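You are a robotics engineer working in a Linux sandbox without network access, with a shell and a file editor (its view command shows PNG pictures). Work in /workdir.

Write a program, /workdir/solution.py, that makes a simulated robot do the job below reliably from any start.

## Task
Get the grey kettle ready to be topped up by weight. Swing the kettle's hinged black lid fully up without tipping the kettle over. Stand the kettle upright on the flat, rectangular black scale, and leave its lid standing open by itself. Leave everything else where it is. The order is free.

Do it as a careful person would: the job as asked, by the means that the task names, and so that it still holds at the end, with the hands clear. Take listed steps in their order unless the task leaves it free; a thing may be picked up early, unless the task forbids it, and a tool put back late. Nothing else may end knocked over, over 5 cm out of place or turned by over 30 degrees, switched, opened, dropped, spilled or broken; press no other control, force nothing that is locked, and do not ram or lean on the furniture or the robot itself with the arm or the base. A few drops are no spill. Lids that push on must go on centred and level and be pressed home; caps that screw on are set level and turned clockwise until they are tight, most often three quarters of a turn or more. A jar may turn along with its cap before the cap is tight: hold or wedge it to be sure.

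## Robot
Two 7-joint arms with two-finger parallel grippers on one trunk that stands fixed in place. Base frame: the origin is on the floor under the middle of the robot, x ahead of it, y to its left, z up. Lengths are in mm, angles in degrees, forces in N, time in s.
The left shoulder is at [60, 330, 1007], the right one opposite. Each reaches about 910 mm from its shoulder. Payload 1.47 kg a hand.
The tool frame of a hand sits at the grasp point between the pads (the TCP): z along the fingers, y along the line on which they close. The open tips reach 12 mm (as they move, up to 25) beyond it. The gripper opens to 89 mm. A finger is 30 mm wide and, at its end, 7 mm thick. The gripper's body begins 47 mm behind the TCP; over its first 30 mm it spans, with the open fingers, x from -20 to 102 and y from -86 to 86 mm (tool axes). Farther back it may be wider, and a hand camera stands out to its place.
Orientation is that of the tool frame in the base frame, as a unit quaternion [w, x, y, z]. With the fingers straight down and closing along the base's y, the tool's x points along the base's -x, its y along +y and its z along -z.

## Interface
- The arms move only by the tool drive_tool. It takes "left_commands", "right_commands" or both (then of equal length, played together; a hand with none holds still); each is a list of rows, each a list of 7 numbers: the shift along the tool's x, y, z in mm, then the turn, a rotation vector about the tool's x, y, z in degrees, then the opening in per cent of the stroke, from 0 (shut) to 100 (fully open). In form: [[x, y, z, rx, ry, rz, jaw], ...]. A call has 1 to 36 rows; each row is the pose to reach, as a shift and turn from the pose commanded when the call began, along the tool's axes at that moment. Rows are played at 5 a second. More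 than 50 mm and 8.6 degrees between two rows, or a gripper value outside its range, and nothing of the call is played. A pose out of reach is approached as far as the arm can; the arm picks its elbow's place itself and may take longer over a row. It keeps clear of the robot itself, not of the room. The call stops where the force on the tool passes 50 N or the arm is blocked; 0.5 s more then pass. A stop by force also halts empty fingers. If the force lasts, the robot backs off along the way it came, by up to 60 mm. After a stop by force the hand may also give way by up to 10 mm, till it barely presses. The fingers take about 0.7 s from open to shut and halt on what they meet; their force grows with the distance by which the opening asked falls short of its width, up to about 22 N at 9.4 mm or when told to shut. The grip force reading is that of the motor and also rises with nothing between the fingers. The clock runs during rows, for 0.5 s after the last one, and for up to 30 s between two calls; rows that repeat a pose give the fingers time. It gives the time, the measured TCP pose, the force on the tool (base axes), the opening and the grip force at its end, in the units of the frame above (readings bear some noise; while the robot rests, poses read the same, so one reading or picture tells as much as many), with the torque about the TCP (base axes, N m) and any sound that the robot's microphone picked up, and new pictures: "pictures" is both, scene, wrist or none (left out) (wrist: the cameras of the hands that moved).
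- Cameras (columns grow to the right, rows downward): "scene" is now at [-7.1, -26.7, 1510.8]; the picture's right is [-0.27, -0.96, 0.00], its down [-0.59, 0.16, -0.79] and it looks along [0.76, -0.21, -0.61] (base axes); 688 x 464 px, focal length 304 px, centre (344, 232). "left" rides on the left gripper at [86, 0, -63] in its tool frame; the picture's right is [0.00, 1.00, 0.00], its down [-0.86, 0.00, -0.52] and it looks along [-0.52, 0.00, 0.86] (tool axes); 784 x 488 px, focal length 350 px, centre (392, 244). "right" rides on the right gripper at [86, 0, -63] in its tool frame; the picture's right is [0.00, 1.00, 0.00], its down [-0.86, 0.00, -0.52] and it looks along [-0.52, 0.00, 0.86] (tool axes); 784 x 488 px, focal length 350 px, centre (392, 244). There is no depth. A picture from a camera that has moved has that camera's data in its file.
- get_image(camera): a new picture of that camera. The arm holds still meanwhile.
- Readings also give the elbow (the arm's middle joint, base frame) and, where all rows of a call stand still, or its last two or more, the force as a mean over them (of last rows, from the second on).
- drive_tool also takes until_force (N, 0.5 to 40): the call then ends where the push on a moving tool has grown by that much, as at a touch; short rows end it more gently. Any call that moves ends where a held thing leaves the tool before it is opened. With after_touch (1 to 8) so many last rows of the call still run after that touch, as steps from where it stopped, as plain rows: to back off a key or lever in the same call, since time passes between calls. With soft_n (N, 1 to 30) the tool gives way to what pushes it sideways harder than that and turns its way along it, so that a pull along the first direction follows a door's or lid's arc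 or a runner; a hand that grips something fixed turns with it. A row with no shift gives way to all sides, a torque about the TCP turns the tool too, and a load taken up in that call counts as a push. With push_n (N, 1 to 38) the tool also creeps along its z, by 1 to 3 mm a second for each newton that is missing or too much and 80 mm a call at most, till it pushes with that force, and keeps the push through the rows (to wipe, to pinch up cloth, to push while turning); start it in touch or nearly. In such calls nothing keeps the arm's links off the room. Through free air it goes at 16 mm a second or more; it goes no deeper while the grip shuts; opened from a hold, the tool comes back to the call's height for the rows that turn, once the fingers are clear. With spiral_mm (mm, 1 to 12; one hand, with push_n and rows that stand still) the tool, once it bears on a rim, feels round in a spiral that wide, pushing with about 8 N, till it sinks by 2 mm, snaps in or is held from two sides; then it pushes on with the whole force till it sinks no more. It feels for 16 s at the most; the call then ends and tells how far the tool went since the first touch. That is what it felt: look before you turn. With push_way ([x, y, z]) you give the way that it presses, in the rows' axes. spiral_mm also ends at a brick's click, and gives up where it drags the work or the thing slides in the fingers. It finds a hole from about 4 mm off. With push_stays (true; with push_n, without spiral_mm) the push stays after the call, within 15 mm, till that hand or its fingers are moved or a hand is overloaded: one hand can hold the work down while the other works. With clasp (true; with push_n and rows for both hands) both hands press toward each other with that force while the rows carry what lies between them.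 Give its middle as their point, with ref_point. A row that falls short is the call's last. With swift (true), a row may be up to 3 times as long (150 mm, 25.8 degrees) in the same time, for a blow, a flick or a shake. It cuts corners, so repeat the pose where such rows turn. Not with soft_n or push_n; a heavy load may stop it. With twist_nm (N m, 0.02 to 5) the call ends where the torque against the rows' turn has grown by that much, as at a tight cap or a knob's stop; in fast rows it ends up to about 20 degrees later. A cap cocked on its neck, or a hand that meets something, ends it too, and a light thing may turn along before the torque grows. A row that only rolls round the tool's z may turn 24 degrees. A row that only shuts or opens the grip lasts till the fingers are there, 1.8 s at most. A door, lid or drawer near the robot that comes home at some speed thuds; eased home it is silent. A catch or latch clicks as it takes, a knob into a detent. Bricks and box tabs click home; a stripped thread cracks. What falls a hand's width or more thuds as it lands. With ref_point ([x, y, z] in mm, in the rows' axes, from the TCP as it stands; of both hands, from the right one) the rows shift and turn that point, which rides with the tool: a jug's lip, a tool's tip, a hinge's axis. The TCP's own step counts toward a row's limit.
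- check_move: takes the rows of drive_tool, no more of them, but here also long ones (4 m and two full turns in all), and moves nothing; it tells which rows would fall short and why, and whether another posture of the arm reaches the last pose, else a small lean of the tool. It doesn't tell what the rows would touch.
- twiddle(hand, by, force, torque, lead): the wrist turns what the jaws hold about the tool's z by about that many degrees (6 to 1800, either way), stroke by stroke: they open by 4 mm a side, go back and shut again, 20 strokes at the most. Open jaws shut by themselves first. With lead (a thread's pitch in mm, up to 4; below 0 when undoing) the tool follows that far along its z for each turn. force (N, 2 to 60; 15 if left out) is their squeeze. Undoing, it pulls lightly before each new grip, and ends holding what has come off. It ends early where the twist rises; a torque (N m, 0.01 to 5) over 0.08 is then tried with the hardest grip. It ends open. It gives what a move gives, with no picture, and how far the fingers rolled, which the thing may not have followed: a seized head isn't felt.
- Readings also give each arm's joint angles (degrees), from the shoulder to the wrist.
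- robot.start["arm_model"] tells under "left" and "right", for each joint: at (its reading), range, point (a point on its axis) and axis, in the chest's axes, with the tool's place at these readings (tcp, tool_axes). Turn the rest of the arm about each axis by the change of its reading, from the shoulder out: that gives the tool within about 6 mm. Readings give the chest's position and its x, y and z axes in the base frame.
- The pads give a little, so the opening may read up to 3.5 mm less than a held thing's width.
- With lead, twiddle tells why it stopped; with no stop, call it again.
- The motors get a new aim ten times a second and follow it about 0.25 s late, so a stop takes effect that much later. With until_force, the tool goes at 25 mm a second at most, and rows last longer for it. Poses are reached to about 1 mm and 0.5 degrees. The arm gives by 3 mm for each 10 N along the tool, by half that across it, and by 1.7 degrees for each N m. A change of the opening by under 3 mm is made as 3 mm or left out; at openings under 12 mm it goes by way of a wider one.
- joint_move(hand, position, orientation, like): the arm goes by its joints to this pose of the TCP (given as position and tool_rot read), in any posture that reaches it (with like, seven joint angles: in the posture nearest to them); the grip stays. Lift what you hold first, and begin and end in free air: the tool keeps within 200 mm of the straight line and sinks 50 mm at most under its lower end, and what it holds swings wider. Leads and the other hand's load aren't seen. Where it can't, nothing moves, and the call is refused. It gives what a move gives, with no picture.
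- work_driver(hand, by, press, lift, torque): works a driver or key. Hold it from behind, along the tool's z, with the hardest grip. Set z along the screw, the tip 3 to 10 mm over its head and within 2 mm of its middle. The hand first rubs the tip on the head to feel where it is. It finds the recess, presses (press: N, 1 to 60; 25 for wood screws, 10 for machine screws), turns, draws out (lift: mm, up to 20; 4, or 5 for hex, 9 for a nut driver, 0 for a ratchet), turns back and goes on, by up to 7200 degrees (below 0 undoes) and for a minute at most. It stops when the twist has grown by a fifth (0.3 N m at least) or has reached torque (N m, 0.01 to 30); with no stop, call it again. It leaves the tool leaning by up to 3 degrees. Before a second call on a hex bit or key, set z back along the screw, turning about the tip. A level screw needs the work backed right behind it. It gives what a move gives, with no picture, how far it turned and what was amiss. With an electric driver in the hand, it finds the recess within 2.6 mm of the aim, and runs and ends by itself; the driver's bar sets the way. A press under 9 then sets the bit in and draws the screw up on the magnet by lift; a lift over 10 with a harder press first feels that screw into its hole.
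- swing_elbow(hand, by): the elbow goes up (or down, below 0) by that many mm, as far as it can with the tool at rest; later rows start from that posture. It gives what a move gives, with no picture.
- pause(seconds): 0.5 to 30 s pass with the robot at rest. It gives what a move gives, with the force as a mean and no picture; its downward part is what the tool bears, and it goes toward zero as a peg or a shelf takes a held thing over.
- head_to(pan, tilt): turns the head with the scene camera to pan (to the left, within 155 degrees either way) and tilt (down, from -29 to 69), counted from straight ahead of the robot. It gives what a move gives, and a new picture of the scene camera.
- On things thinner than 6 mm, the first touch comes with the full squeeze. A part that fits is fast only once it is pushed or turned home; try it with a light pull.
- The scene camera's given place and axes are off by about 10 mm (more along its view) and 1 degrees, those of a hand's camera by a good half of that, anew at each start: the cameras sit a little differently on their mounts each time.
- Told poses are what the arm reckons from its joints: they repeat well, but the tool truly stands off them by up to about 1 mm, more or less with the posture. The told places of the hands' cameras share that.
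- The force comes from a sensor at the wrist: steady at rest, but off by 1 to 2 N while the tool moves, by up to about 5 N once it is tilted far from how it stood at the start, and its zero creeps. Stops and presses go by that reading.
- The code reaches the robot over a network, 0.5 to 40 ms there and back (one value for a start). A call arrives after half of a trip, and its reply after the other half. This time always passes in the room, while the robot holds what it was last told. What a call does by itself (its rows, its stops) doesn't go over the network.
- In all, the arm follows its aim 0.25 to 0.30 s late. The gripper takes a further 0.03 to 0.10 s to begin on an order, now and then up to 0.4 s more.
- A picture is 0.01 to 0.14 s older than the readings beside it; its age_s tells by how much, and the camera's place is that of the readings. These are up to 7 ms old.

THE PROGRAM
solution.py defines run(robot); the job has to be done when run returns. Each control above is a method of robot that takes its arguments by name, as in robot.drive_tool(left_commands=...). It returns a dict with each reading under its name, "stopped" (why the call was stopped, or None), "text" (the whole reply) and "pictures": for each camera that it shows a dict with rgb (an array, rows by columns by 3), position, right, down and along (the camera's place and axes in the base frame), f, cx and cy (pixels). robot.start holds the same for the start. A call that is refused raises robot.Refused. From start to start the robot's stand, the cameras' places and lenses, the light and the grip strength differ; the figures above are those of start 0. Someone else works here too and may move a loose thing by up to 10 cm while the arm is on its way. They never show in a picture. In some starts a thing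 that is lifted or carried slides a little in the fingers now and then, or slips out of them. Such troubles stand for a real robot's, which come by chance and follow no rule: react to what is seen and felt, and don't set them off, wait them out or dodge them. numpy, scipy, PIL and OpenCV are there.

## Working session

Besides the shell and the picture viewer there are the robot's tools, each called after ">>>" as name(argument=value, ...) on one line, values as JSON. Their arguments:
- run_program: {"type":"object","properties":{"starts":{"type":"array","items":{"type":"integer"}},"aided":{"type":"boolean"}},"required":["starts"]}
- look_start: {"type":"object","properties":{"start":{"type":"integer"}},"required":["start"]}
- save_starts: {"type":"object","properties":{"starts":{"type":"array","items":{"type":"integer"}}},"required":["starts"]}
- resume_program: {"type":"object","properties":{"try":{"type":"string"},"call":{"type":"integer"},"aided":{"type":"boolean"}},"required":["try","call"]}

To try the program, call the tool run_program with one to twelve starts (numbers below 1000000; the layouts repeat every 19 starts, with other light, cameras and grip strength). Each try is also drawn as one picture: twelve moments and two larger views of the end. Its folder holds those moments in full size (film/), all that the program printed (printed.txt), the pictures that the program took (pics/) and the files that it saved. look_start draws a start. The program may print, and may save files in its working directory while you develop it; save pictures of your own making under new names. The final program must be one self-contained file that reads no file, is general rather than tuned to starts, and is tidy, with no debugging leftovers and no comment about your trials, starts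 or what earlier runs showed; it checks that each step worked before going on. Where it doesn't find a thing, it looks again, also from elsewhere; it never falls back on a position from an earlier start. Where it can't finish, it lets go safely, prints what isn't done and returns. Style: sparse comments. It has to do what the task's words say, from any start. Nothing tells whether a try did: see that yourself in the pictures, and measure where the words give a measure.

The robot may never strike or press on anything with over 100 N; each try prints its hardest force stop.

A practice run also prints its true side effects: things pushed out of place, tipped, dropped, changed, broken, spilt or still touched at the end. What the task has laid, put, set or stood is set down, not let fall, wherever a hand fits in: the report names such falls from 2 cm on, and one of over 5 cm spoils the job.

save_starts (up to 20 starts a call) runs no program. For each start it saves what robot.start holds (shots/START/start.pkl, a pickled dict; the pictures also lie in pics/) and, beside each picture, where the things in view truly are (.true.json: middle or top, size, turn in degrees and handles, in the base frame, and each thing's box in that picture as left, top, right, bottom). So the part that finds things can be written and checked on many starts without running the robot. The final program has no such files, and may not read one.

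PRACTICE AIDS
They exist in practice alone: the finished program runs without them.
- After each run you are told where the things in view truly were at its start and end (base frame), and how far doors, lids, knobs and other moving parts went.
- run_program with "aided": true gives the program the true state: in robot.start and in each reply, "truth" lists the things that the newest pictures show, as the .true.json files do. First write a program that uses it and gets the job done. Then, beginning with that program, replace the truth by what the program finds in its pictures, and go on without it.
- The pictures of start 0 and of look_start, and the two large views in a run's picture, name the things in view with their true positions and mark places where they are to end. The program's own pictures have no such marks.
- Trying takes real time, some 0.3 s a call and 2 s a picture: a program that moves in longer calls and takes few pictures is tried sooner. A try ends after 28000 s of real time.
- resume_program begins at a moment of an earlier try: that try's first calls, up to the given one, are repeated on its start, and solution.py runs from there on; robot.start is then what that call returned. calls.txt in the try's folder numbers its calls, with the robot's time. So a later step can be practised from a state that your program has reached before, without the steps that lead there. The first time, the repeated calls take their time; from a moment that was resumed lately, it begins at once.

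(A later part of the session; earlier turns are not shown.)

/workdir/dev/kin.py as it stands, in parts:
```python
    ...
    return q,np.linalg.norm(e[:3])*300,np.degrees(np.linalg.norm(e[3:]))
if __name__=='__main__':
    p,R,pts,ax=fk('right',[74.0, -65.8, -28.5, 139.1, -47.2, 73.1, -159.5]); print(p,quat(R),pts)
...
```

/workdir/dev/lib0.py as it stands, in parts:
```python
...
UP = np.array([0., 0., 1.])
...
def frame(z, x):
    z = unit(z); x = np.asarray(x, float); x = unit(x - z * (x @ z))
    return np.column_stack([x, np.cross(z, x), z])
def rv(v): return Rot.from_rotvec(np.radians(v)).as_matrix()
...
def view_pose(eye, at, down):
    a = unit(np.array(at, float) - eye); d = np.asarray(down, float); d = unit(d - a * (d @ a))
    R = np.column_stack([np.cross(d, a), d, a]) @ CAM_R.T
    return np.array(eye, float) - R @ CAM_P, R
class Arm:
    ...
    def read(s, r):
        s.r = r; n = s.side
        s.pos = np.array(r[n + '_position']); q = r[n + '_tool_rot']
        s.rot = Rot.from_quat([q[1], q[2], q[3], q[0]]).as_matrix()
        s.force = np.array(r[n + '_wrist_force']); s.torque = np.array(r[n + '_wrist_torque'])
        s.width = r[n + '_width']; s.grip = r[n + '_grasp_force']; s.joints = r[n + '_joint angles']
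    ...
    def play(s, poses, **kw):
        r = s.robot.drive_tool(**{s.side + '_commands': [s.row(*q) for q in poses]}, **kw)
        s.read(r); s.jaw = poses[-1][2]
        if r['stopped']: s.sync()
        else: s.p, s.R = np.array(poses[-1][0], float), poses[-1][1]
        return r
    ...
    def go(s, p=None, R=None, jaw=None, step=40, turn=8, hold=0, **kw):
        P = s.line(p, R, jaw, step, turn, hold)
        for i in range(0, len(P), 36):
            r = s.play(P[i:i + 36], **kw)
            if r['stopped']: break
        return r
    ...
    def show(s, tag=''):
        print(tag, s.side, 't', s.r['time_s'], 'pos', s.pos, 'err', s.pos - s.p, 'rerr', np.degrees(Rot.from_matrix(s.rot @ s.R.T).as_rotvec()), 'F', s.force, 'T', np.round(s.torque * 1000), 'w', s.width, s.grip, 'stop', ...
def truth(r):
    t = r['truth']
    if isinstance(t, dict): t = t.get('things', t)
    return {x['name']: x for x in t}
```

View /workdir/pics/z.png

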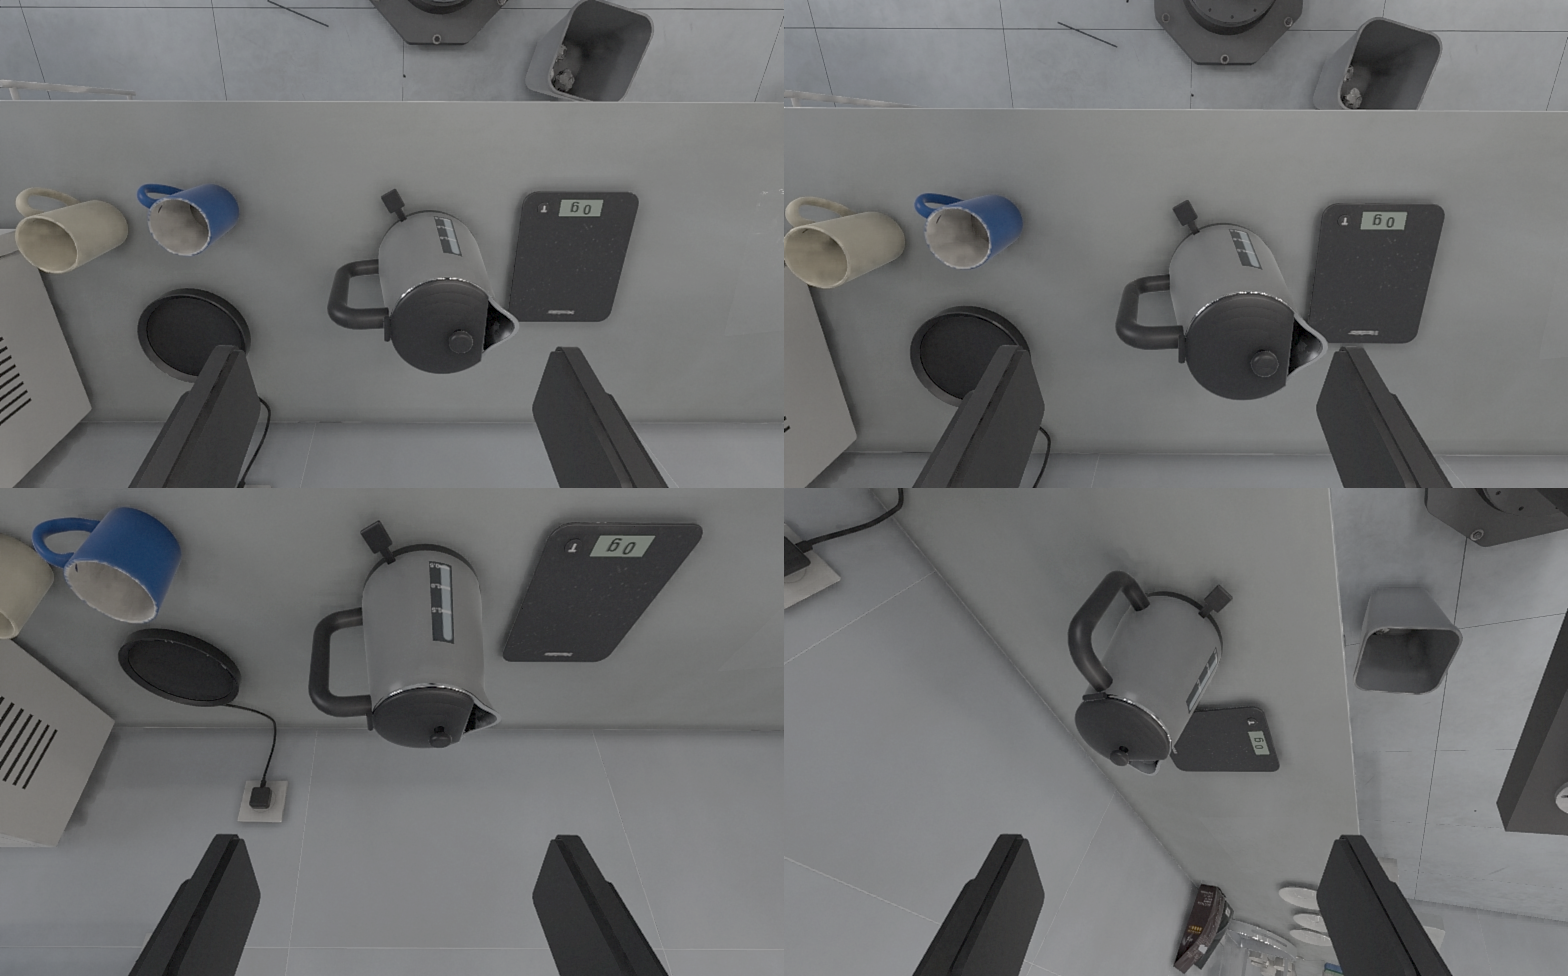

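```bash
cd /workdir; sed -i "s/        if r\['stopped'\]: s.sync()/        if r['stopped'] or 'out of reach' in r['text']: s.sync(); print('  !!', r['stopped'], [l for l in r['text'].splitlines() if 'reach' in l])/" dev/lib0.py
cat > dev/e2.py <<'E'
def run(robot):
    T = truth(robot.start)
    L, Rr = Arm(robot, 'left'), Arm(robot, 'right')
    c = np.array(T['kettle lid']['centre']); c[2] = 773
    L.go([350, 350, 1250])
    views = [([-90, -30, 380], [-10, -30, 190], [1, 0, 0]), ([-20, -30, 365], [20, -30, 190], [1, 0, 0]),([-150, 0, 300], [0, 0, 190], [1, 0, 0]),
             ([-200, -40, 225], [0, -40, 130], [0, 0, 1]), ([-230, -120, 170], [0, -100, 100], [0, 0, 1]), ([-160, -180, 280], [0, -60, 130], [0, 0, 1])]
    for e, a, d in views:
        p, R = view_pose(c + e, c + a, d)
        r = Rr.go(p, R, hold=1); Rr.show()
        robot.get_image(camera='right')
    Rr.go([450, -100, 1150], frame([0,0,-1],[-1,0,0]))
    Rr.go(None, frame([0,0,-1],[0,1,0]))
    Rr.go([560, -100, 1080])
    robot.get_image(camera='right')
    Rr.go([450, -100, 1150])
    p, R = view_pose([400, 150, 1150], [450, -100, 1190], [0, 0, 1])
    L.go(p, R); L.show()
    for j in (100, 50, 25, 0):
        Rr.go(jaw=j, hold=3); Rr.show()
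        robot.get_image(camera='left');robot.get_image(camera='right')
    Rr.go(None, frame([0,0,-1],[-1,0,0]), jaw=25)
    robot.get_image(camera='left')
E
cat dev/lib0.py dev/e2.py > solution.py
cat > dev/mont.py <<'E'
import sys,glob,numpy as np
from PIL import Image,ImageDraw
fs=sys.argv[2:]; n=int(sys.argv[1]); W=Image.new('RGB',(784*n,488*((len(fs)+n-1)//n)))
for j,f in enumerate(fs):
    a=np.array(Image.open(f).convert('RGB')); im=Image.fromarray((255*(a/255)**.6).astype('uint8')); ImageDraw.Draw(im).text((3,3),f[-40:],fill='yellow')
    W.paste(im,(784*(j%n),488*(j//n)))
W.save('/workdir/pics/z.png')
E
```

```text
(no output)
```

>>> run_program(starts=[1], aided=true)

```text
start 1: the program ran to its end; ended at 33 s after 33 calls; force stops 0; side effects: none; picture: runs/003_start1/film.png
truly, at the start (base frame, mm): kettle lid middle [576.0, -69.0, 972.0], turned to -0.0 degrees (shut 0.0, open 82.0); kettle middle [574.0, -97.0, 871.0], turned -94.0 degrees; kitchen scale pan top [609.0, 153.0, 791.0], turned -94.0 degrees; kitchen scale tare button middle [502.0, 105.0, 792.0], slid to -0.0 (shut 0.0, open 2.0)
truly, at the end (base frame, mm): kettle lid middle [576.0, -69.0, 972.0], turned to -0.0 degrees (shut 0.0, open 82.0); kettle middle [574.0, -97.0, 871.0], turned -94.0 degrees; kitchen scale pan top [609.0, 153.0, 791.0], turned -94.0 degrees; kettle switch middle [476.0, -114.0, 795.0], turned to -0.0 degrees (shut 0.0, open 14.0); kitchen scale tare button middle [502.0, 105.0, 792.0], slid to -0.0 (shut 0.0, open 2.0); mug middle [462.0, -398.0, 820.0], turned -129.0 degrees
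truly, parts that move: kettle lid turns from 0 (shut) to 82 (open) degrees: -0 at the start, -0 to -0 on the way, -0 at the end; kitchen scale tare button slides from 0 (shut) to 2 (open) mm: -0 at the start, -0 to -0 on the way, -0 at the end; kettle switch turns from 0 (shut) to 14 (open) degrees: -0 at the start, -0 to -0 on the way, -0 at the end; top cutlery unit drawer slides from 0 (shut) to 437 (open) mm: 0 at the start, 0 to 0 on the way, 0 at the end
 right t 4.1 pos [ 562.7  -99.1 1077.7] err [ 0.6 -0.1 -0.6] rerr [-0.2 -0.1  0. ] F [0.1 0.  0.7] T [ 0. 10.  0.] w 88.8 0.1 stop None 
  !! None ['right hand out of reach, approached as far as the arm can: row 2 (row 2: the arm is stretched; short by 21.0 mm and 3.0 degrees)']
 right t 5.5 pos [ 598.2 -100.4 1059.9] err [0. 0. 0.] rerr [0. 0. 0.] F [0.1 0.2 0. ] T [-30.  10.  10.] w 88.8 0.1 stop None 
 right t 7.4 pos [ 530.1  -68.2 1048.2] err [0.5 0.8 0.2] rerr [ 0.2 -0.1  0. ] F [-0.2  0.3  0.3] T [-50.  10. -10.] w 88.8 0.0 stop None 
 right t 8.8 pos [ 482.5 -108.8  992.7] err [ 0.   0.2 -0.3] rerr [0.2 0.  0.1] F [0.1 0.4 0.5] T [-50.  60. -10.] w 88.8 0.0 stop None 
 right t 10.1 pos [ 451.9 -180.1  953.7] err [ 0.2 -0.3 -0.1] rerr [ 0.2 -0.2  0.2] F [0.2 0.  0.2] T [-20.  50.  10.] w 88.8 0.0 stop None 
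 right t 11.9 pos [ 498.9 -186.5 1026.3] err [ 0.2  0.5 -0.6] rerr [0.1 0.1 0.1] F [ 0.3 -0.2  0.8] T [20. 70. 40.] w 88.8 0.1 stop None 
 left t 23.9 pos [ 417.3   60.9 1206. ] err [-0.5 -0.1  0.1] rerr [ 0.2 -0.2  0.1] F [-1.1  1.2 -1.3] T [-270. -100.  100.] w 88.8 0.0 stop None 
 right t 25.2 pos [ 450.3 -100.  1149.3] err [ 0.3  0.  -0.7] rerr [-0.2 -0.   0.2] F [-0.1  0.1  0.4] T [-30. -10.   0.] w 88.8 0.1 stop None 
 right t 27.0 pos [ 450.3 -100.  1149.3] err [ 0.3  0.  -0.7] rerr [ 0.  -0.   0.2] F [-0.1  0.1  0.3] T [-30. -10.  10.] w 44.5 0.1 stop None 
 right t 28.6 pos [ 450.3 -100.  1149.4] err [ 0.3  0.  -0.6] rerr [ 0.  -0.   0.2] F [-0.2  0.2  0.3] T [-40. -30.  10.] w 22.4 0.0 stop None 
 right t 30.2 pos [ 450.3 -100.  1149.4] err [ 0.3  0.  -0.6] rerr [ 0.  -0.   0.2] F [-0.1  0.3  0.3] T [-50. -20.  10.] w 0.0 15.7 stop None
```

```bash
cd /workdir; ls runs/003_start1/pics/*.png; f=($(ls runs/003_start1/pics/*_right.png)); python3 dev/mont.py 2 ${f[@]:1:6}; cp pics/z.png pics/z1.png; g=($(ls runs/003_start1/pics/*_left.png)); python3 dev/mont.py 2 ${f[7]} ${g[1]} ${g[3]} ${g[5]} ${f[10]} ${f[11]}
```

```text
runs/003_start1/pics/000_left.png
runs/003_start1/pics/000_right.png
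runs/003_start1/pics/000_scene.png
runs/003_start1/pics/003_right.png
runs/003_start1/pics/006_right.png
runs/003_start1/pics/008_right.png
runs/003_start1/pics/010_right.png
runs/003_start1/pics/012_right.png
runs/003_start1/pics/015_right.png
runs/003_start1/pics/020_right.png
runs/003_start1/pics/025_left.png
runs/003_start1/pics/026_right.png
runs/003_start1/pics/028_left.png
runs/003_start1/pics/029_right.png
runs/003_start1/pics/031_left.png
runs/003_start1/pics/032_right.png
runs/003_start1/pics/035_left.png
runs/003_start1/pics/036_right.png
runs/003_start1/pics/038_left.png
```

View /workdir/pics/z1.png

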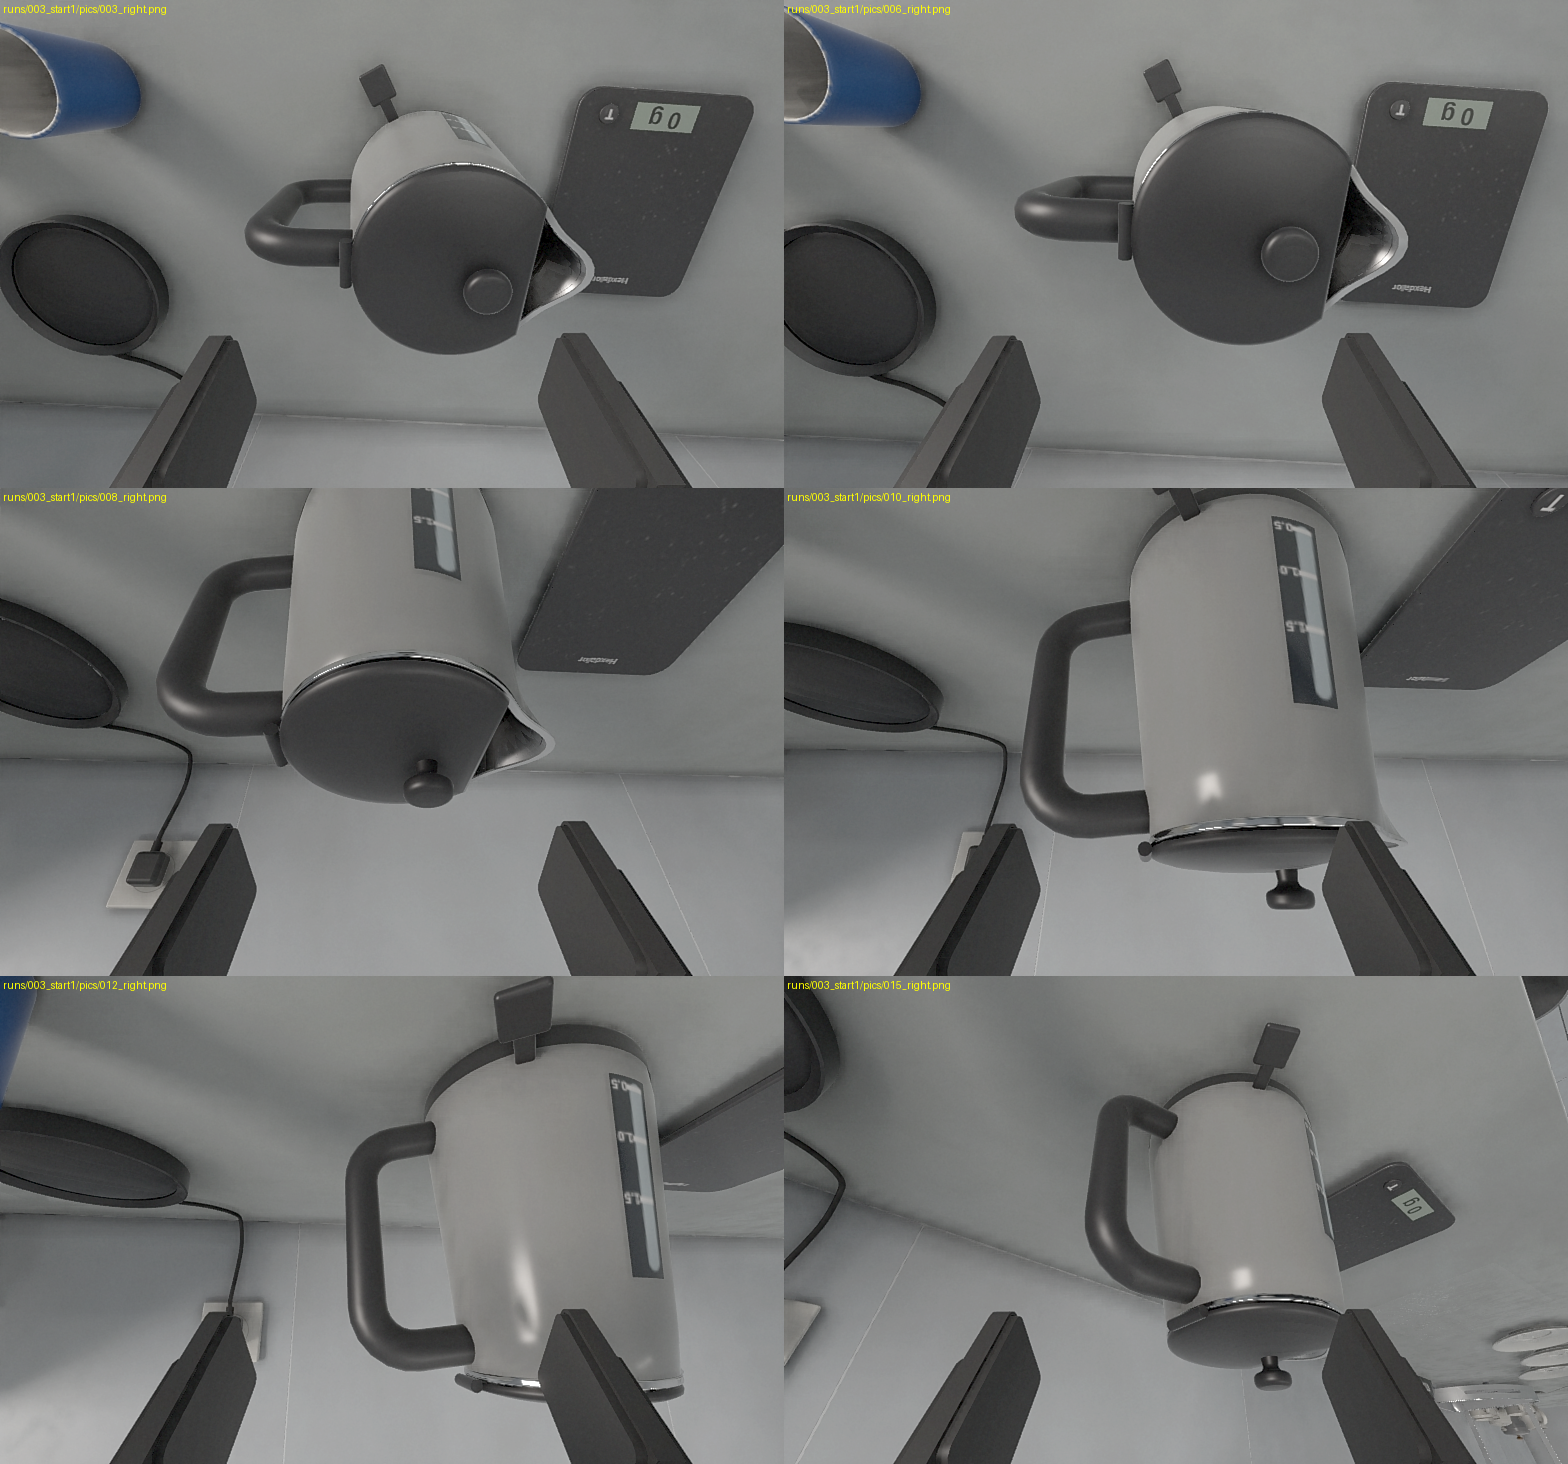

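View /workdir/pics/z.png

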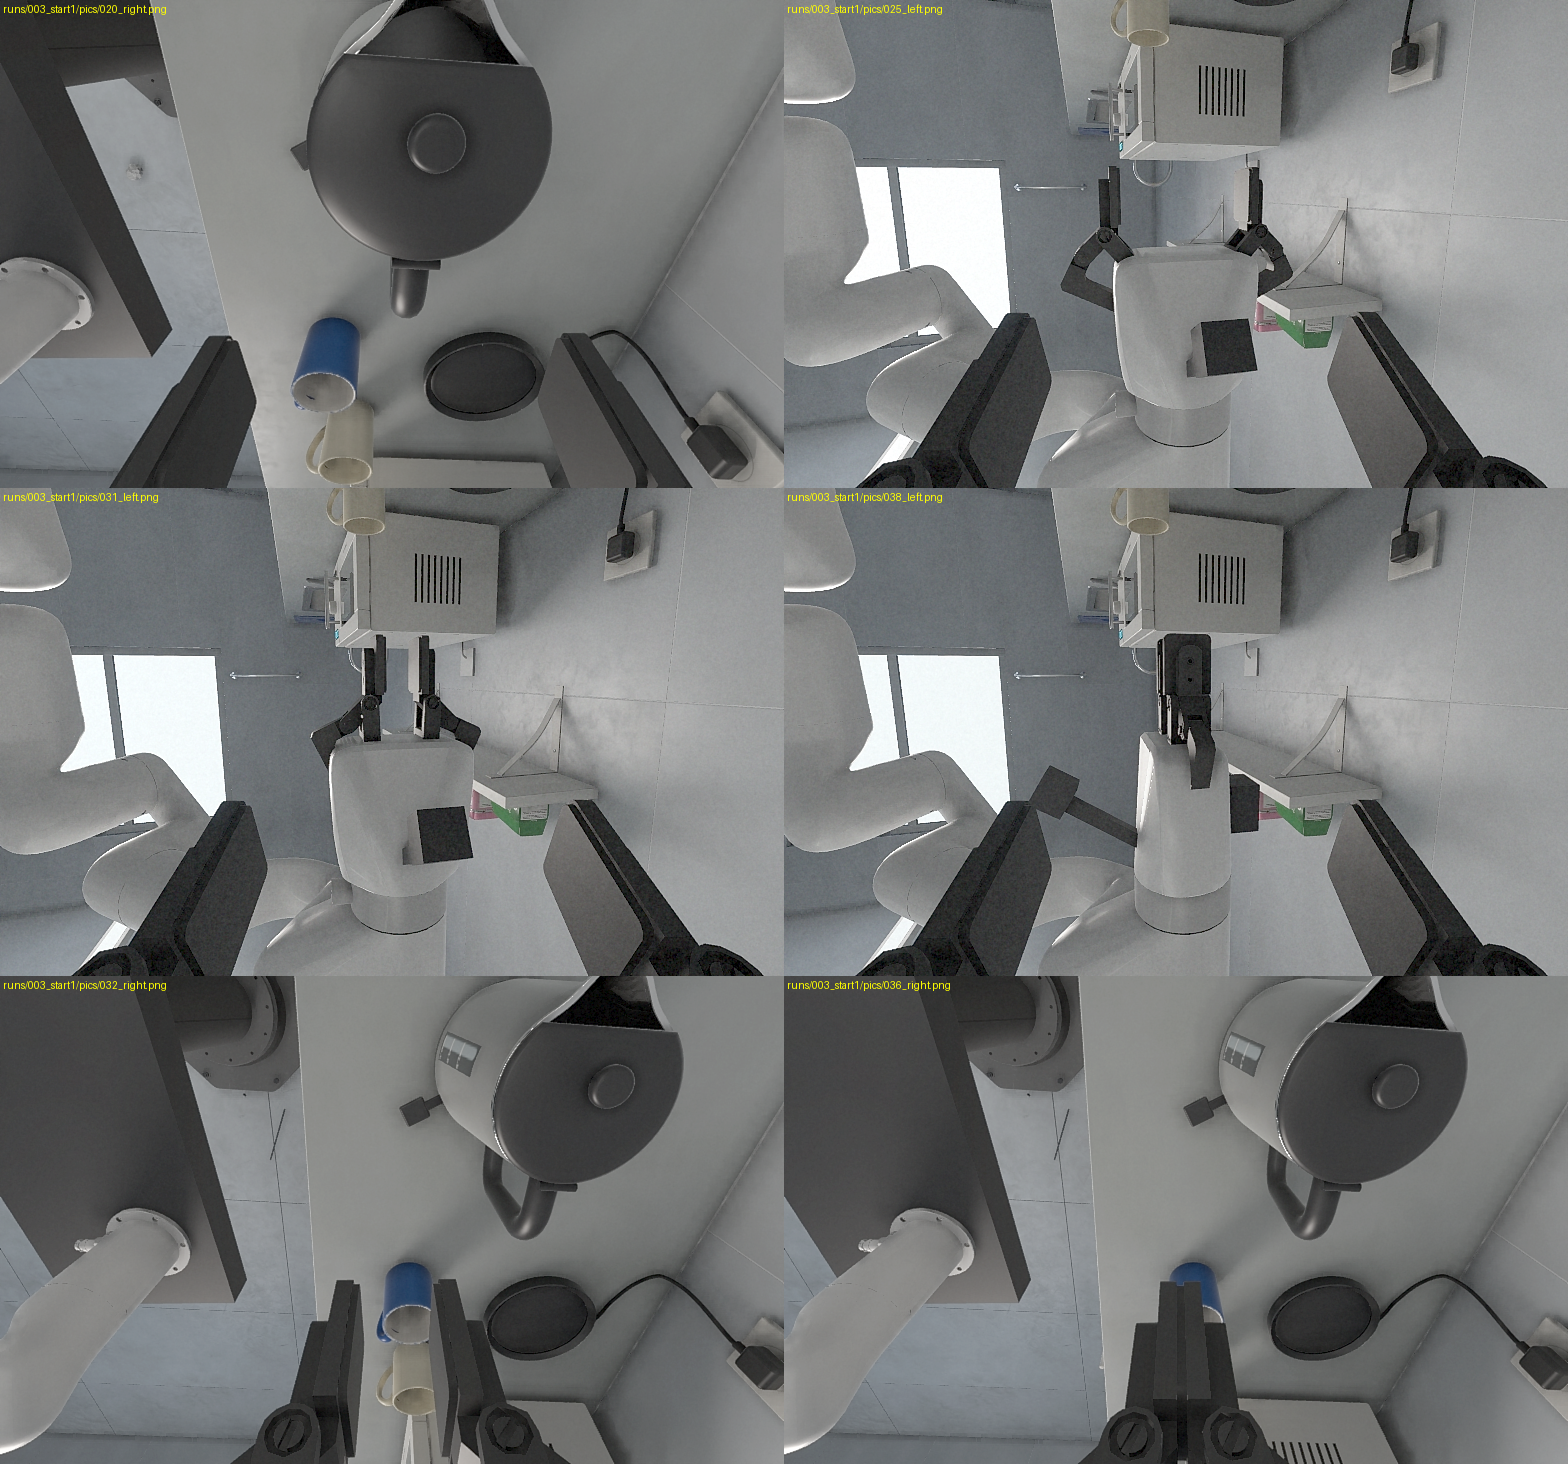

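```bash
cd /workdir; cat >> dev/lib0.py <<'E'
def kframe(T):
    k, l = T['kettle'], T['kettle lid']
    a = np.radians(k['yaw']); u = np.array([np.cos(a), np.sin(a), 0])
    o = np.array(l['pivot']) - 58 * u; o[2] = k['foot_top_z'][0]
    return o, np.column_stack([u, np.cross(UP, u), UP])
def tshow(r):
    T = truth(r)
    k = T.get('kettle', {}); l = T.get('kettle lid', {})
    print('    truth', k.get('centre'), k.get('yaw'), 'tilt', k.get('tilt'), k.get('foot_top_z'), 'lid', l.get('now'), l.get('handles'), l.get('pivot'), l.get('axis'), [x for x in r['text'].splitlines() if 'sound' in x or 'hear' in x])
E
cat > dev/e3.py <<'E'
def run(robot):
    T = truth(robot.start)
    L, A = Arm(robot, 'left'), Arm(robot, 'right')
    o, K = kframe(T)
    p, R = view_pose([330, 60, 1080], o + [0, 0, 200], [0, 0, 1])
    L.go([350, 250, 1200]); L.go(p + [0, 100, 0], R)
    R0 = K @ frame([0, 0, -1], [-1, 0, 0])
    A.go([450, -120, 1150], R0, jaw=55)
    g = o + K @ [-16, 0, 236]
    A.go(g + [0, 0, 40], R0); A.go(g, hold=2, step=15); A.show('at')
    robot.get_image(camera='left')
    A.go(jaw=0, hold=3); A.show('shut')
    piv = o + K @ [58, 0, 199]
    for a in list(range(3, 13, 3)) + list(range(16, 89, 6)):
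        Q = rv(K[:, 1] * a)
        r = A.go(piv + Q @ (g - piv), Q @ R0, hold=2); A.show(a)
        tshow(robot.get_image(camera='scene'))
    robot.get_image(camera='left')
    A.go(jaw=55, hold=3); A.show('open')
    A.go(A.p - A.R[:, 2] * 60, hold=5)
    tshow(robot.get_image(camera='left'))
    robot.pause(seconds=5)
    tshow(robot.get_image(camera='scene'))
E
cat dev/lib0.py dev/e3.py > solution.py
```

```text
(no output)
```

>>> run_program(starts=[1], aided=true)

```text
start 1: the program ran to its end; ended at 42 s after 47 calls; force stops 0; side effects: none; picture: runs/004_start1/film.png
truly, at the start (base frame, mm): kettle lid middle [576.0, -69.0, 972.0], turned to -0.0 degrees (shut 0.0, open 82.0); kettle middle [574.0, -97.0, 871.0], turned -94.0 degrees; kitchen scale pan top [609.0, 153.0, 791.0], turned -94.0 degrees; kitchen scale tare button middle [502.0, 105.0, 792.0], slid to -0.0 (shut 0.0, open 2.0)
truly, at the end (base frame, mm): kettle lid middle [573.0, -127.0, 1029.0], turned to 82.0 degrees (shut 0.0, open 82.0); kettle middle [574.0, -105.0, 871.0], turned -94.0 degrees; kitchen scale pan top [609.0, 153.0, 791.0], turned -94.0 degrees; kettle switch middle [476.0, -122.0, 795.0], turned to 0.0 degrees (shut 0.0, open 14.0); mug middle [462.0, -398.0, 820.0], turned -129.0 degrees; kitchen scale middle [591.0, 154.0, 782.0], turned -94.0 degrees; kettle base plug middle [893.0, -378.0, 943.0], turned -94.0 degrees; kettle base middle [694.0, -468.0, 784.0], turned -114.0 degrees; kettle base cord middle [852.0, -399.0, 812.0]; mug middle [470.0, -569.0, 820.0], turned -154.0 degrees
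truly, parts that move: kettle lid turns from 0 (shut) to 82 (open) degrees: -0 at the start, -0 to 82 on the way, 82 at the end; kitchen scale tare button slides from 0 (shut) to 2 (open) mm: -0 at the start, -0 to -0 on the way, -0 at the end; kettle switch turns from 0 (shut) to 14 (open) degrees: -0 at the start, -0 to -0 on the way, 0 at the end
-92.0, 1049.0]] [576.0, -81.0, 972.0] [1.0, -0.07, 0.0] []
52 right t 25.4 pos [ 573.4 -110.5 1055.6] err [0.3 0.1 2.5] rerr [ 0.2 -0.3 -0.1] F [0.8 1.9 2. ] T [  50. -160.    0.] w 23.7 21.5 stop None 
    truth [578.0, -53.0, 871.0] -94.0 tilt 1 [772.0, 971.0] lid 82.0 [[574.0, -98.0, 1049.0]] [576.0, -84.0, 972.0] [1.0, -0.07, 0.0] []
58 right t 26.5 pos [ 572.4 -119.2 1054. ] err [-0.1 -0.  -0.4] rerr [ 0.1  0.1 -0. ] F [ 0.5  1.9 -4.6] T [-110.  -30.    0.] w 23.7 22.2 stop None 
    truth [578.0, -56.0, 873.0] -94.0 tilt 2 [770.0, 975.0] lid 82.0 [[574.0, -106.0, 1048.0]] [575.0, -90.0, 972.0] [1.0, -0.07, 0.0] []
64 right t 27.7 pos [ 571.9 -128.  1053.7] err [-0.  -0.2 -1. ] rerr [ 0.  -0.1  0.1] F [-0.1  0.9 -7.4] T [-130.   20.  -20.] w 23.7 22.0 stop None 
    truth [576.0, -74.0, 872.0] -94.0 tilt 0 [773.0, 970.0] lid 81.0 [[573.0, -114.0, 1050.0]] [574.0, -103.0, 973.0] [1.0, -0.07, 0.0] []
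70 right t 29.1 pos [ 571.1 -137.1 1053.5] err [-0.2 -0.7 -0.7] rerr [ 0.1 -0.1 -0.1] F [-0.1  0.2 -6.2] T [-140. -100.  -80.] w 23.7 22.0 stop None 
    truth [576.0, -87.0, 872.0] -94.0 tilt 1 [773.0, 972.0] lid 79.1 [[572.0, -123.0, 1051.0]] [573.0, -115.0, 974.0] [1.0, -0.08, 0.0] []
76 right t 30.2 pos [ 570.7 -145.1 1051.9] err [-0.  -0.1 -0.9] rerr [ 0.1  0.1 -0. ] F [ 0.   1.  -7.6] T [-140.    0.    0.] w 23.7 21.4 stop None 
    truth [575.0, -92.0, 873.0] -94.0 tilt 1 [773.0, 972.0] lid 81.5 [[572.0, -131.0, 1051.0]] [573.0, -120.0, 974.0] [1.0, -0.08, 0.0] []
82 right t 31.4 pos [ 570.6 -154.2 1049.6] err [ 0.4 -0.9 -0.8] rerr [ 0.1 -0.  -0.2] F [ 0.2  0.7 -6.2] T [-160.   30.   60.] w 23.7 21.9 stop None 
    truth [574.0, -100.0, 872.0] -94.0 tilt 1 [773.0, 971.0] lid 80.9 [[572.0, -140.0, 1050.0]] [572.0, -129.0, 973.0] [1.0, -0.08, 0.0] []
88 right t 32.5 pos [ 569.3 -161.6 1046.3] err [-0.3 -0.3 -0.9] rerr [ 0.1  0.1 -0.2] F [ 0.3  1.2 -7.2] T [-150.  -10.   20.] w 23.7 22.3 stop None 
    truth [574.0, -105.0, 871.0] -94.0 tilt 0 [773.0, 969.0] lid 81.2 [[571.0, -147.0, 1049.0]] [572.0, -135.0, 972.0] [1.0, -0.08, 0.0] []
open right t 34.1 pos [ 569.3 -161.6 1046.2] err [-0.3 -0.3 -1. ] rerr [ 0.2  0.  -0.1] F [ 0.   0.8 -0.1] T [20. 10.  0.] w 48.8 0.0 stop None 
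    truth [574.0, -105.0, 871.0] -94.0 tilt 0 [773.0, 969.0] lid 82.0 [[571.0, -148.0, 1049.0]] [572.0, -135.0, 972.0] [1.0, -0.08, 0.0] []
    truth [574.0, -105.0, 871.0] -94.0 tilt 0 [773.0, 969.0] lid 82.0 [[571.0, -148.0, 1049.0]] [572.0, -135.0, 972.0] [1.0, -0.08, 0.0] []
```

```bash
cd /workdir; head -24 runs/004_start1/printed.txt;  python3 dev/mont.py 2 runs/004_start1/pics/*_left.png
```

```text
at right t 10.7 pos [ 577.3  -53.5 1008.8] err [ 0.1 -0.3 -0.2] rerr [0. 0. 0.] F [0.3 0.1 0. ] T [-10.  40.  10.] w 48.8 0.1 stop None 
shut right t 12.5 pos [ 576.9  -53.1 1008.8] err [-0.3  0.1 -0.2] rerr [0. 0. 0.] F [-1.9  1.   0.1] T [  0. -10. -40.] w 23.7 22.0 stop None 
3 right t 13.6 pos [ 576.8  -56.3 1009.9] err [-0.2 -1.1 -2.9] rerr [-0.2  0.   0. ] F [ 0.2 -0.7 -6.5] T [-60.   0.  10.] w 23.7 21.9 stop None 
    truth [574.0, -98.0, 871.0] -94.0 tilt 1 [772.0, 971.0] lid 0.1 [[577.0, -55.0, 996.0]] [571.0, -129.0, 972.0] [1.0, -0.07, 0.0] []
6 right t 14.8 pos [ 576.9  -57.9 1015. ] err [ 0.  -0.5 -1.5] rerr [-0.2 -0.1  0. ] F [-0.1 -0.3 -6. ] T [ 20. -40.  20.] w 23.7 21.8 stop None 
    truth [575.0, -90.0, 874.0] -94.0 tilt 4 [768.0, 980.0] lid 0.1 [[577.0, -56.0, 1001.0]] [572.0, -128.0, 972.0] [1.0, -0.07, 0.0] []
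9 right t 15.9 pos [ 577.1  -60.5 1017.6] err [ 0.4 -0.6 -2.5] rerr [-0.1 -0.   0. ] F [-0.1 -0.1 -7.7] T [ 0. 50.  0.] w 23.7 21.9 stop None 
    truth [575.0, -87.0, 875.0] -94.0 tilt 7 [765.0, 985.0] lid 0.1 [[578.0, -58.0, 1004.0]] [572.0, -128.0, 972.0] [1.0, -0.07, 0.0] []
12 right t 17.1 pos [ 576.1  -62.6 1020.8] err [-0.4 -0.1 -2.8] rerr [-0.2  0.   0. ] F [ 0.1  0.  -8.3] T [-20.  20.  10.] w 23.7 21.6 stop None 
    truth [575.0, -80.0, 877.0] -94.0 tilt 10 [761.0, 993.0] lid 0.1 [[577.0, -59.0, 1008.0]] [571.0, -128.0, 971.0] [1.0, -0.07, 0.0] []
16 right t 18.4 pos [ 576.3  -66.8 1027.8] err [ 0.  -0.6 -0.2] rerr [-0.1 -0.1 -0. ] F [ 0.3  0.6 -8.9] T [-60.  10.  20.] w 23.7 21.6 stop None 
    truth [576.0, -72.0, 883.0] -94.0 tilt 15 [759.0, 1006.0] lid 0.1 [[577.0, -62.0, 1015.0]] [572.0, -128.0, 972.0] [1.0, -0.07, 0.0] []
22 right t 19.6 pos [ 575.9  -72.8 1033.5] err [ 0.1 -0.4 -0.5] rerr [-0.  0. -0.] F [ 0.2  0.2 -9. ] T [-90.  30.  20.] w 23.7 21.9 stop None 
    truth [576.0, -78.0, 889.0] -94.0 tilt 15 [767.0, 1012.0] lid 0.1 [[577.0, -67.0, 1021.0]] [572.0, -133.0, 979.0] [1.0, -0.07, 0.0] []
28 right t 20.7 pos [ 575.4  -79.6 1038.7] err [ 0.1 -0.5 -0.7] rerr [-0.1 -0.1  0.1] F [-0.1  0.1 -8.9] T [-70.  30.  10.] w 23.7 22.0 stop None 
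    truth [576.0, -84.0, 895.0] -94.0 tilt 14 [773.0, 1017.0] lid 0.1 [[576.0, -72.0, 1027.0]] [571.0, -138.0, 985.0] [1.0, -0.07, 0.0] []
34 right t 21.9 pos [ 575.5  -86.8 1043.9] err [ 0.7 -0.4 -0.2] rerr [-0.1  0.1 -0.3] F [-0.1  0.3 -9.1] T [-90. -20. -10.] w 23.7 22.3 stop None 
    truth [575.0, -89.0, 901.0] -95.0 tilt 15 [778.0, 1023.0] lid 0.1 [[576.0, -78.0, 1032.0]] [571.0, -143.0, 991.0] [1.0, -0.08, 0.0] []
40 right t 23.1 pos [ 574.7  -94.8 1047. ] err [ 0.4 -0.6 -0.9] rerr [-0. -0.  0.] F [-0.2  0.2 -8.9] T [-210.   70.   10.] w 23.7 21.6 stop None 
    truth [575.0, -87.0, 905.0] -94.0 tilt 18 [777.0, 1032.0] lid 0.1 [[576.0, -85.0, 1037.0]] [571.0, -147.0, 991.0] [1.0, -0.07, 0.0] []
46 right t 24.2 pos [ 574.5 -104.  1057. ] err [ 0.8 -1.7  6.1] rerr [ 0.6 -0.3 -0. ] F [-1.2 -0.2  3.6] T [ 30.  70. 180.] w 23.7 22.0 stop None 
    truth [578.0, -51.0, 871.0] -94.0 tilt 0 [773.0, 969.0] lid 80.5 [[576.0, -92.0, 1049.0]] [576.0, -81.0, 972.0] [1.0, -0.07, 0.0] []
52 right t 25.4 pos [ 573.4 -110.5 1055.6] err [0.3 0.1 2.5] rerr [ 0.2 -0.3 -0.1] F [0.8 1.9 2. ] T [  50. -160.    0.] w 23.7 21.5 stop None 
    truth [578.0, -53.0, 871.0] -94.0 tilt 1 [772.0, 971.0] lid 82.0 [[574.0, -98.0, 1049.0]] [576.0, -84.0, 972.0] [1.0, -0.07, 0.0] []
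```

View /workdir/pics/z.png

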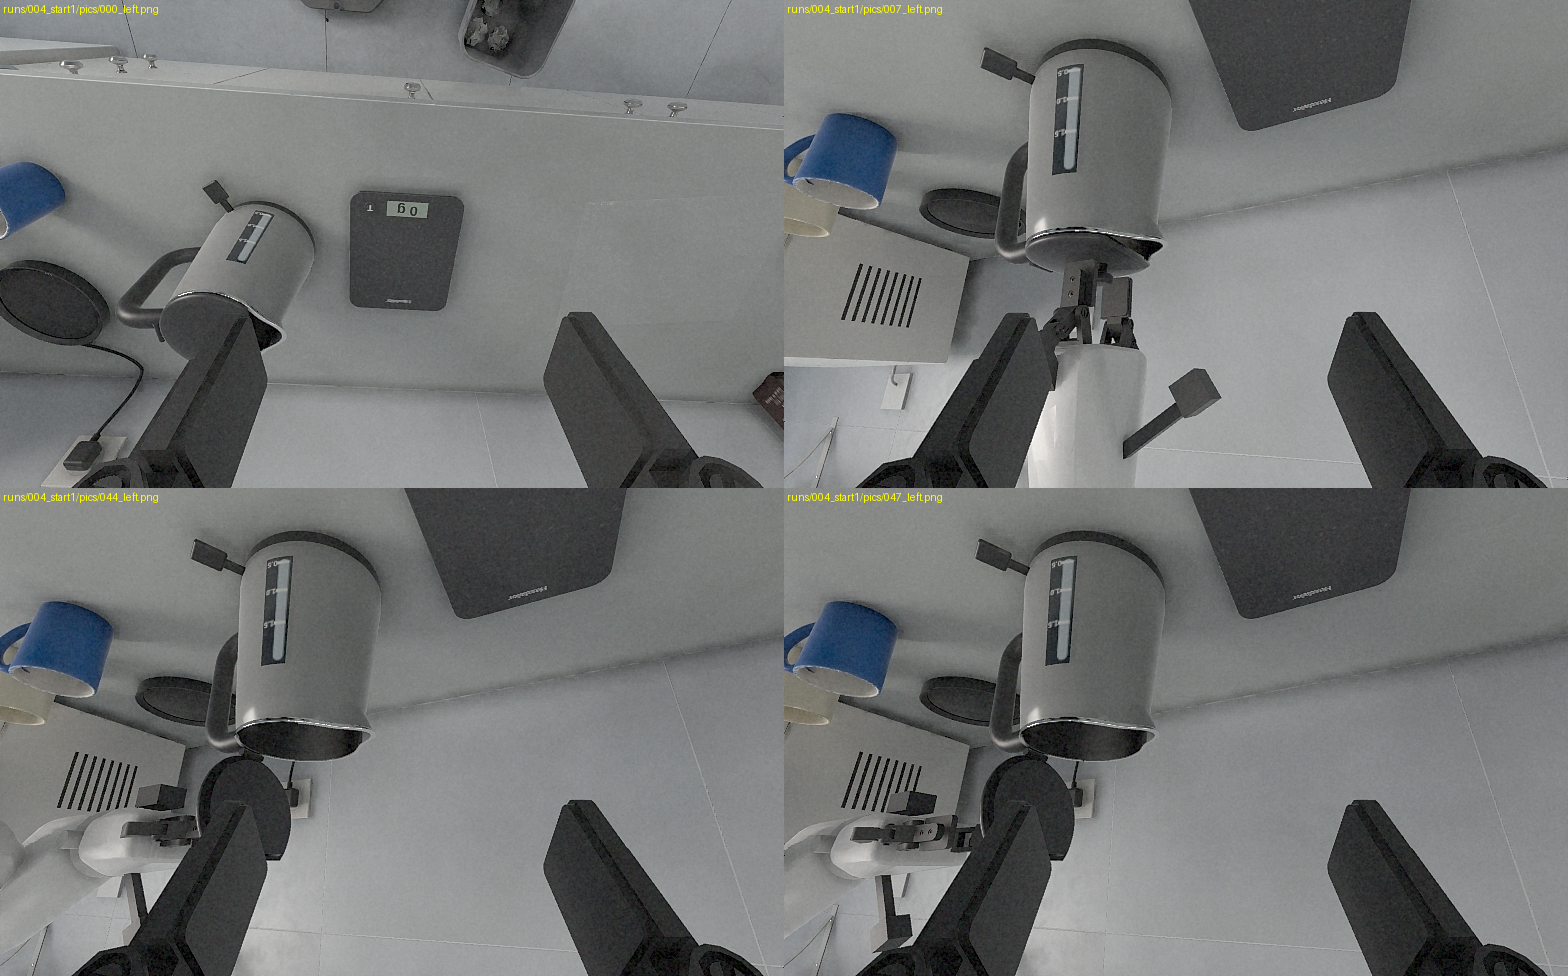

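```bash
cd /workdir; cat > dev/tri.py <<'E'
import json,numpy as np,cv2,sys
from lib0 import *
def load(f):
    j=json.load(open(f[:-4]+'.json')); j={k:np.array(v) for k,v in j.items()}; j['rgb']=cv2.imread(f)[:,:,::-1].copy(); return j
if __name__=='__main__':
    a=np.radians(-94); u=np.array([np.cos(a),np.sin(a),0]); K=np.column_stack([u,np.cross(UP,u),UP]); o=np.array([576,-69,773.])
    ims=[]
    for n,ax,val in (('010',1,0),('012',1,0),('006',2,199),('006',2,18)):
        c=load(f'/workdir/runs/003_start1/pics/{n}_right.png'); s=3
        if ax==1: U,Z=np.meshgrid(np.arange(-110,150,1/s),np.arange(250,-10,-1/s)); P=np.stack([U,0*U,Z],-1)
        elif val>100: U,V=np.meshgrid(np.arange(-110,150,1/s),np.arange(130,-130,-1/s)); P=np.stack([U,V,0*U+val],-1)
        else: U,V=np.meshgrid(np.arange(-110,150,1/s),np.arange(130,-130,-1/s)); P=np.stack([U-241,V,0*U+val],-1)
        X=o+P@K.T-c['position']; d=X@c['along']
        im=cv2.remap(c['rgb'],(c['cx']+c['f']*(X@c['right'])/d-.5).astype('f4'),(c['cy']+c['f']*(X@c['down'])/d-.5).astype('f4'),cv2.INTER_CUBIC)
        im=(255*(im/255)**.6).astype('uint8')
        for k in range(-100,150,20):
            im[:,(k+110)*s]=im[:,(k+110)*s]*.7+[70,70,0]; cv2.putText(im,str(k),((k+110)*s,12),0,.4,(255,255,0))
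        for k in (range(0,250,20) if ax==1 else range(-120,130,20)):
            y=((250 if ax==1 else 130)-k)*s; im[y]=im[y]*.7+[70,70,0]; cv2.putText(im,str(k),(0,y),0,.4,(255,255,0))
        ims.append(im)
    cv2.imwrite('/workdir/pics/z.png',np.vstack([np.hstack(ims[:2]),np.hstack(ims[2:])])[:,:,::-1])
E
cd dev; python3 tri.py
```

```text
(no output)
```

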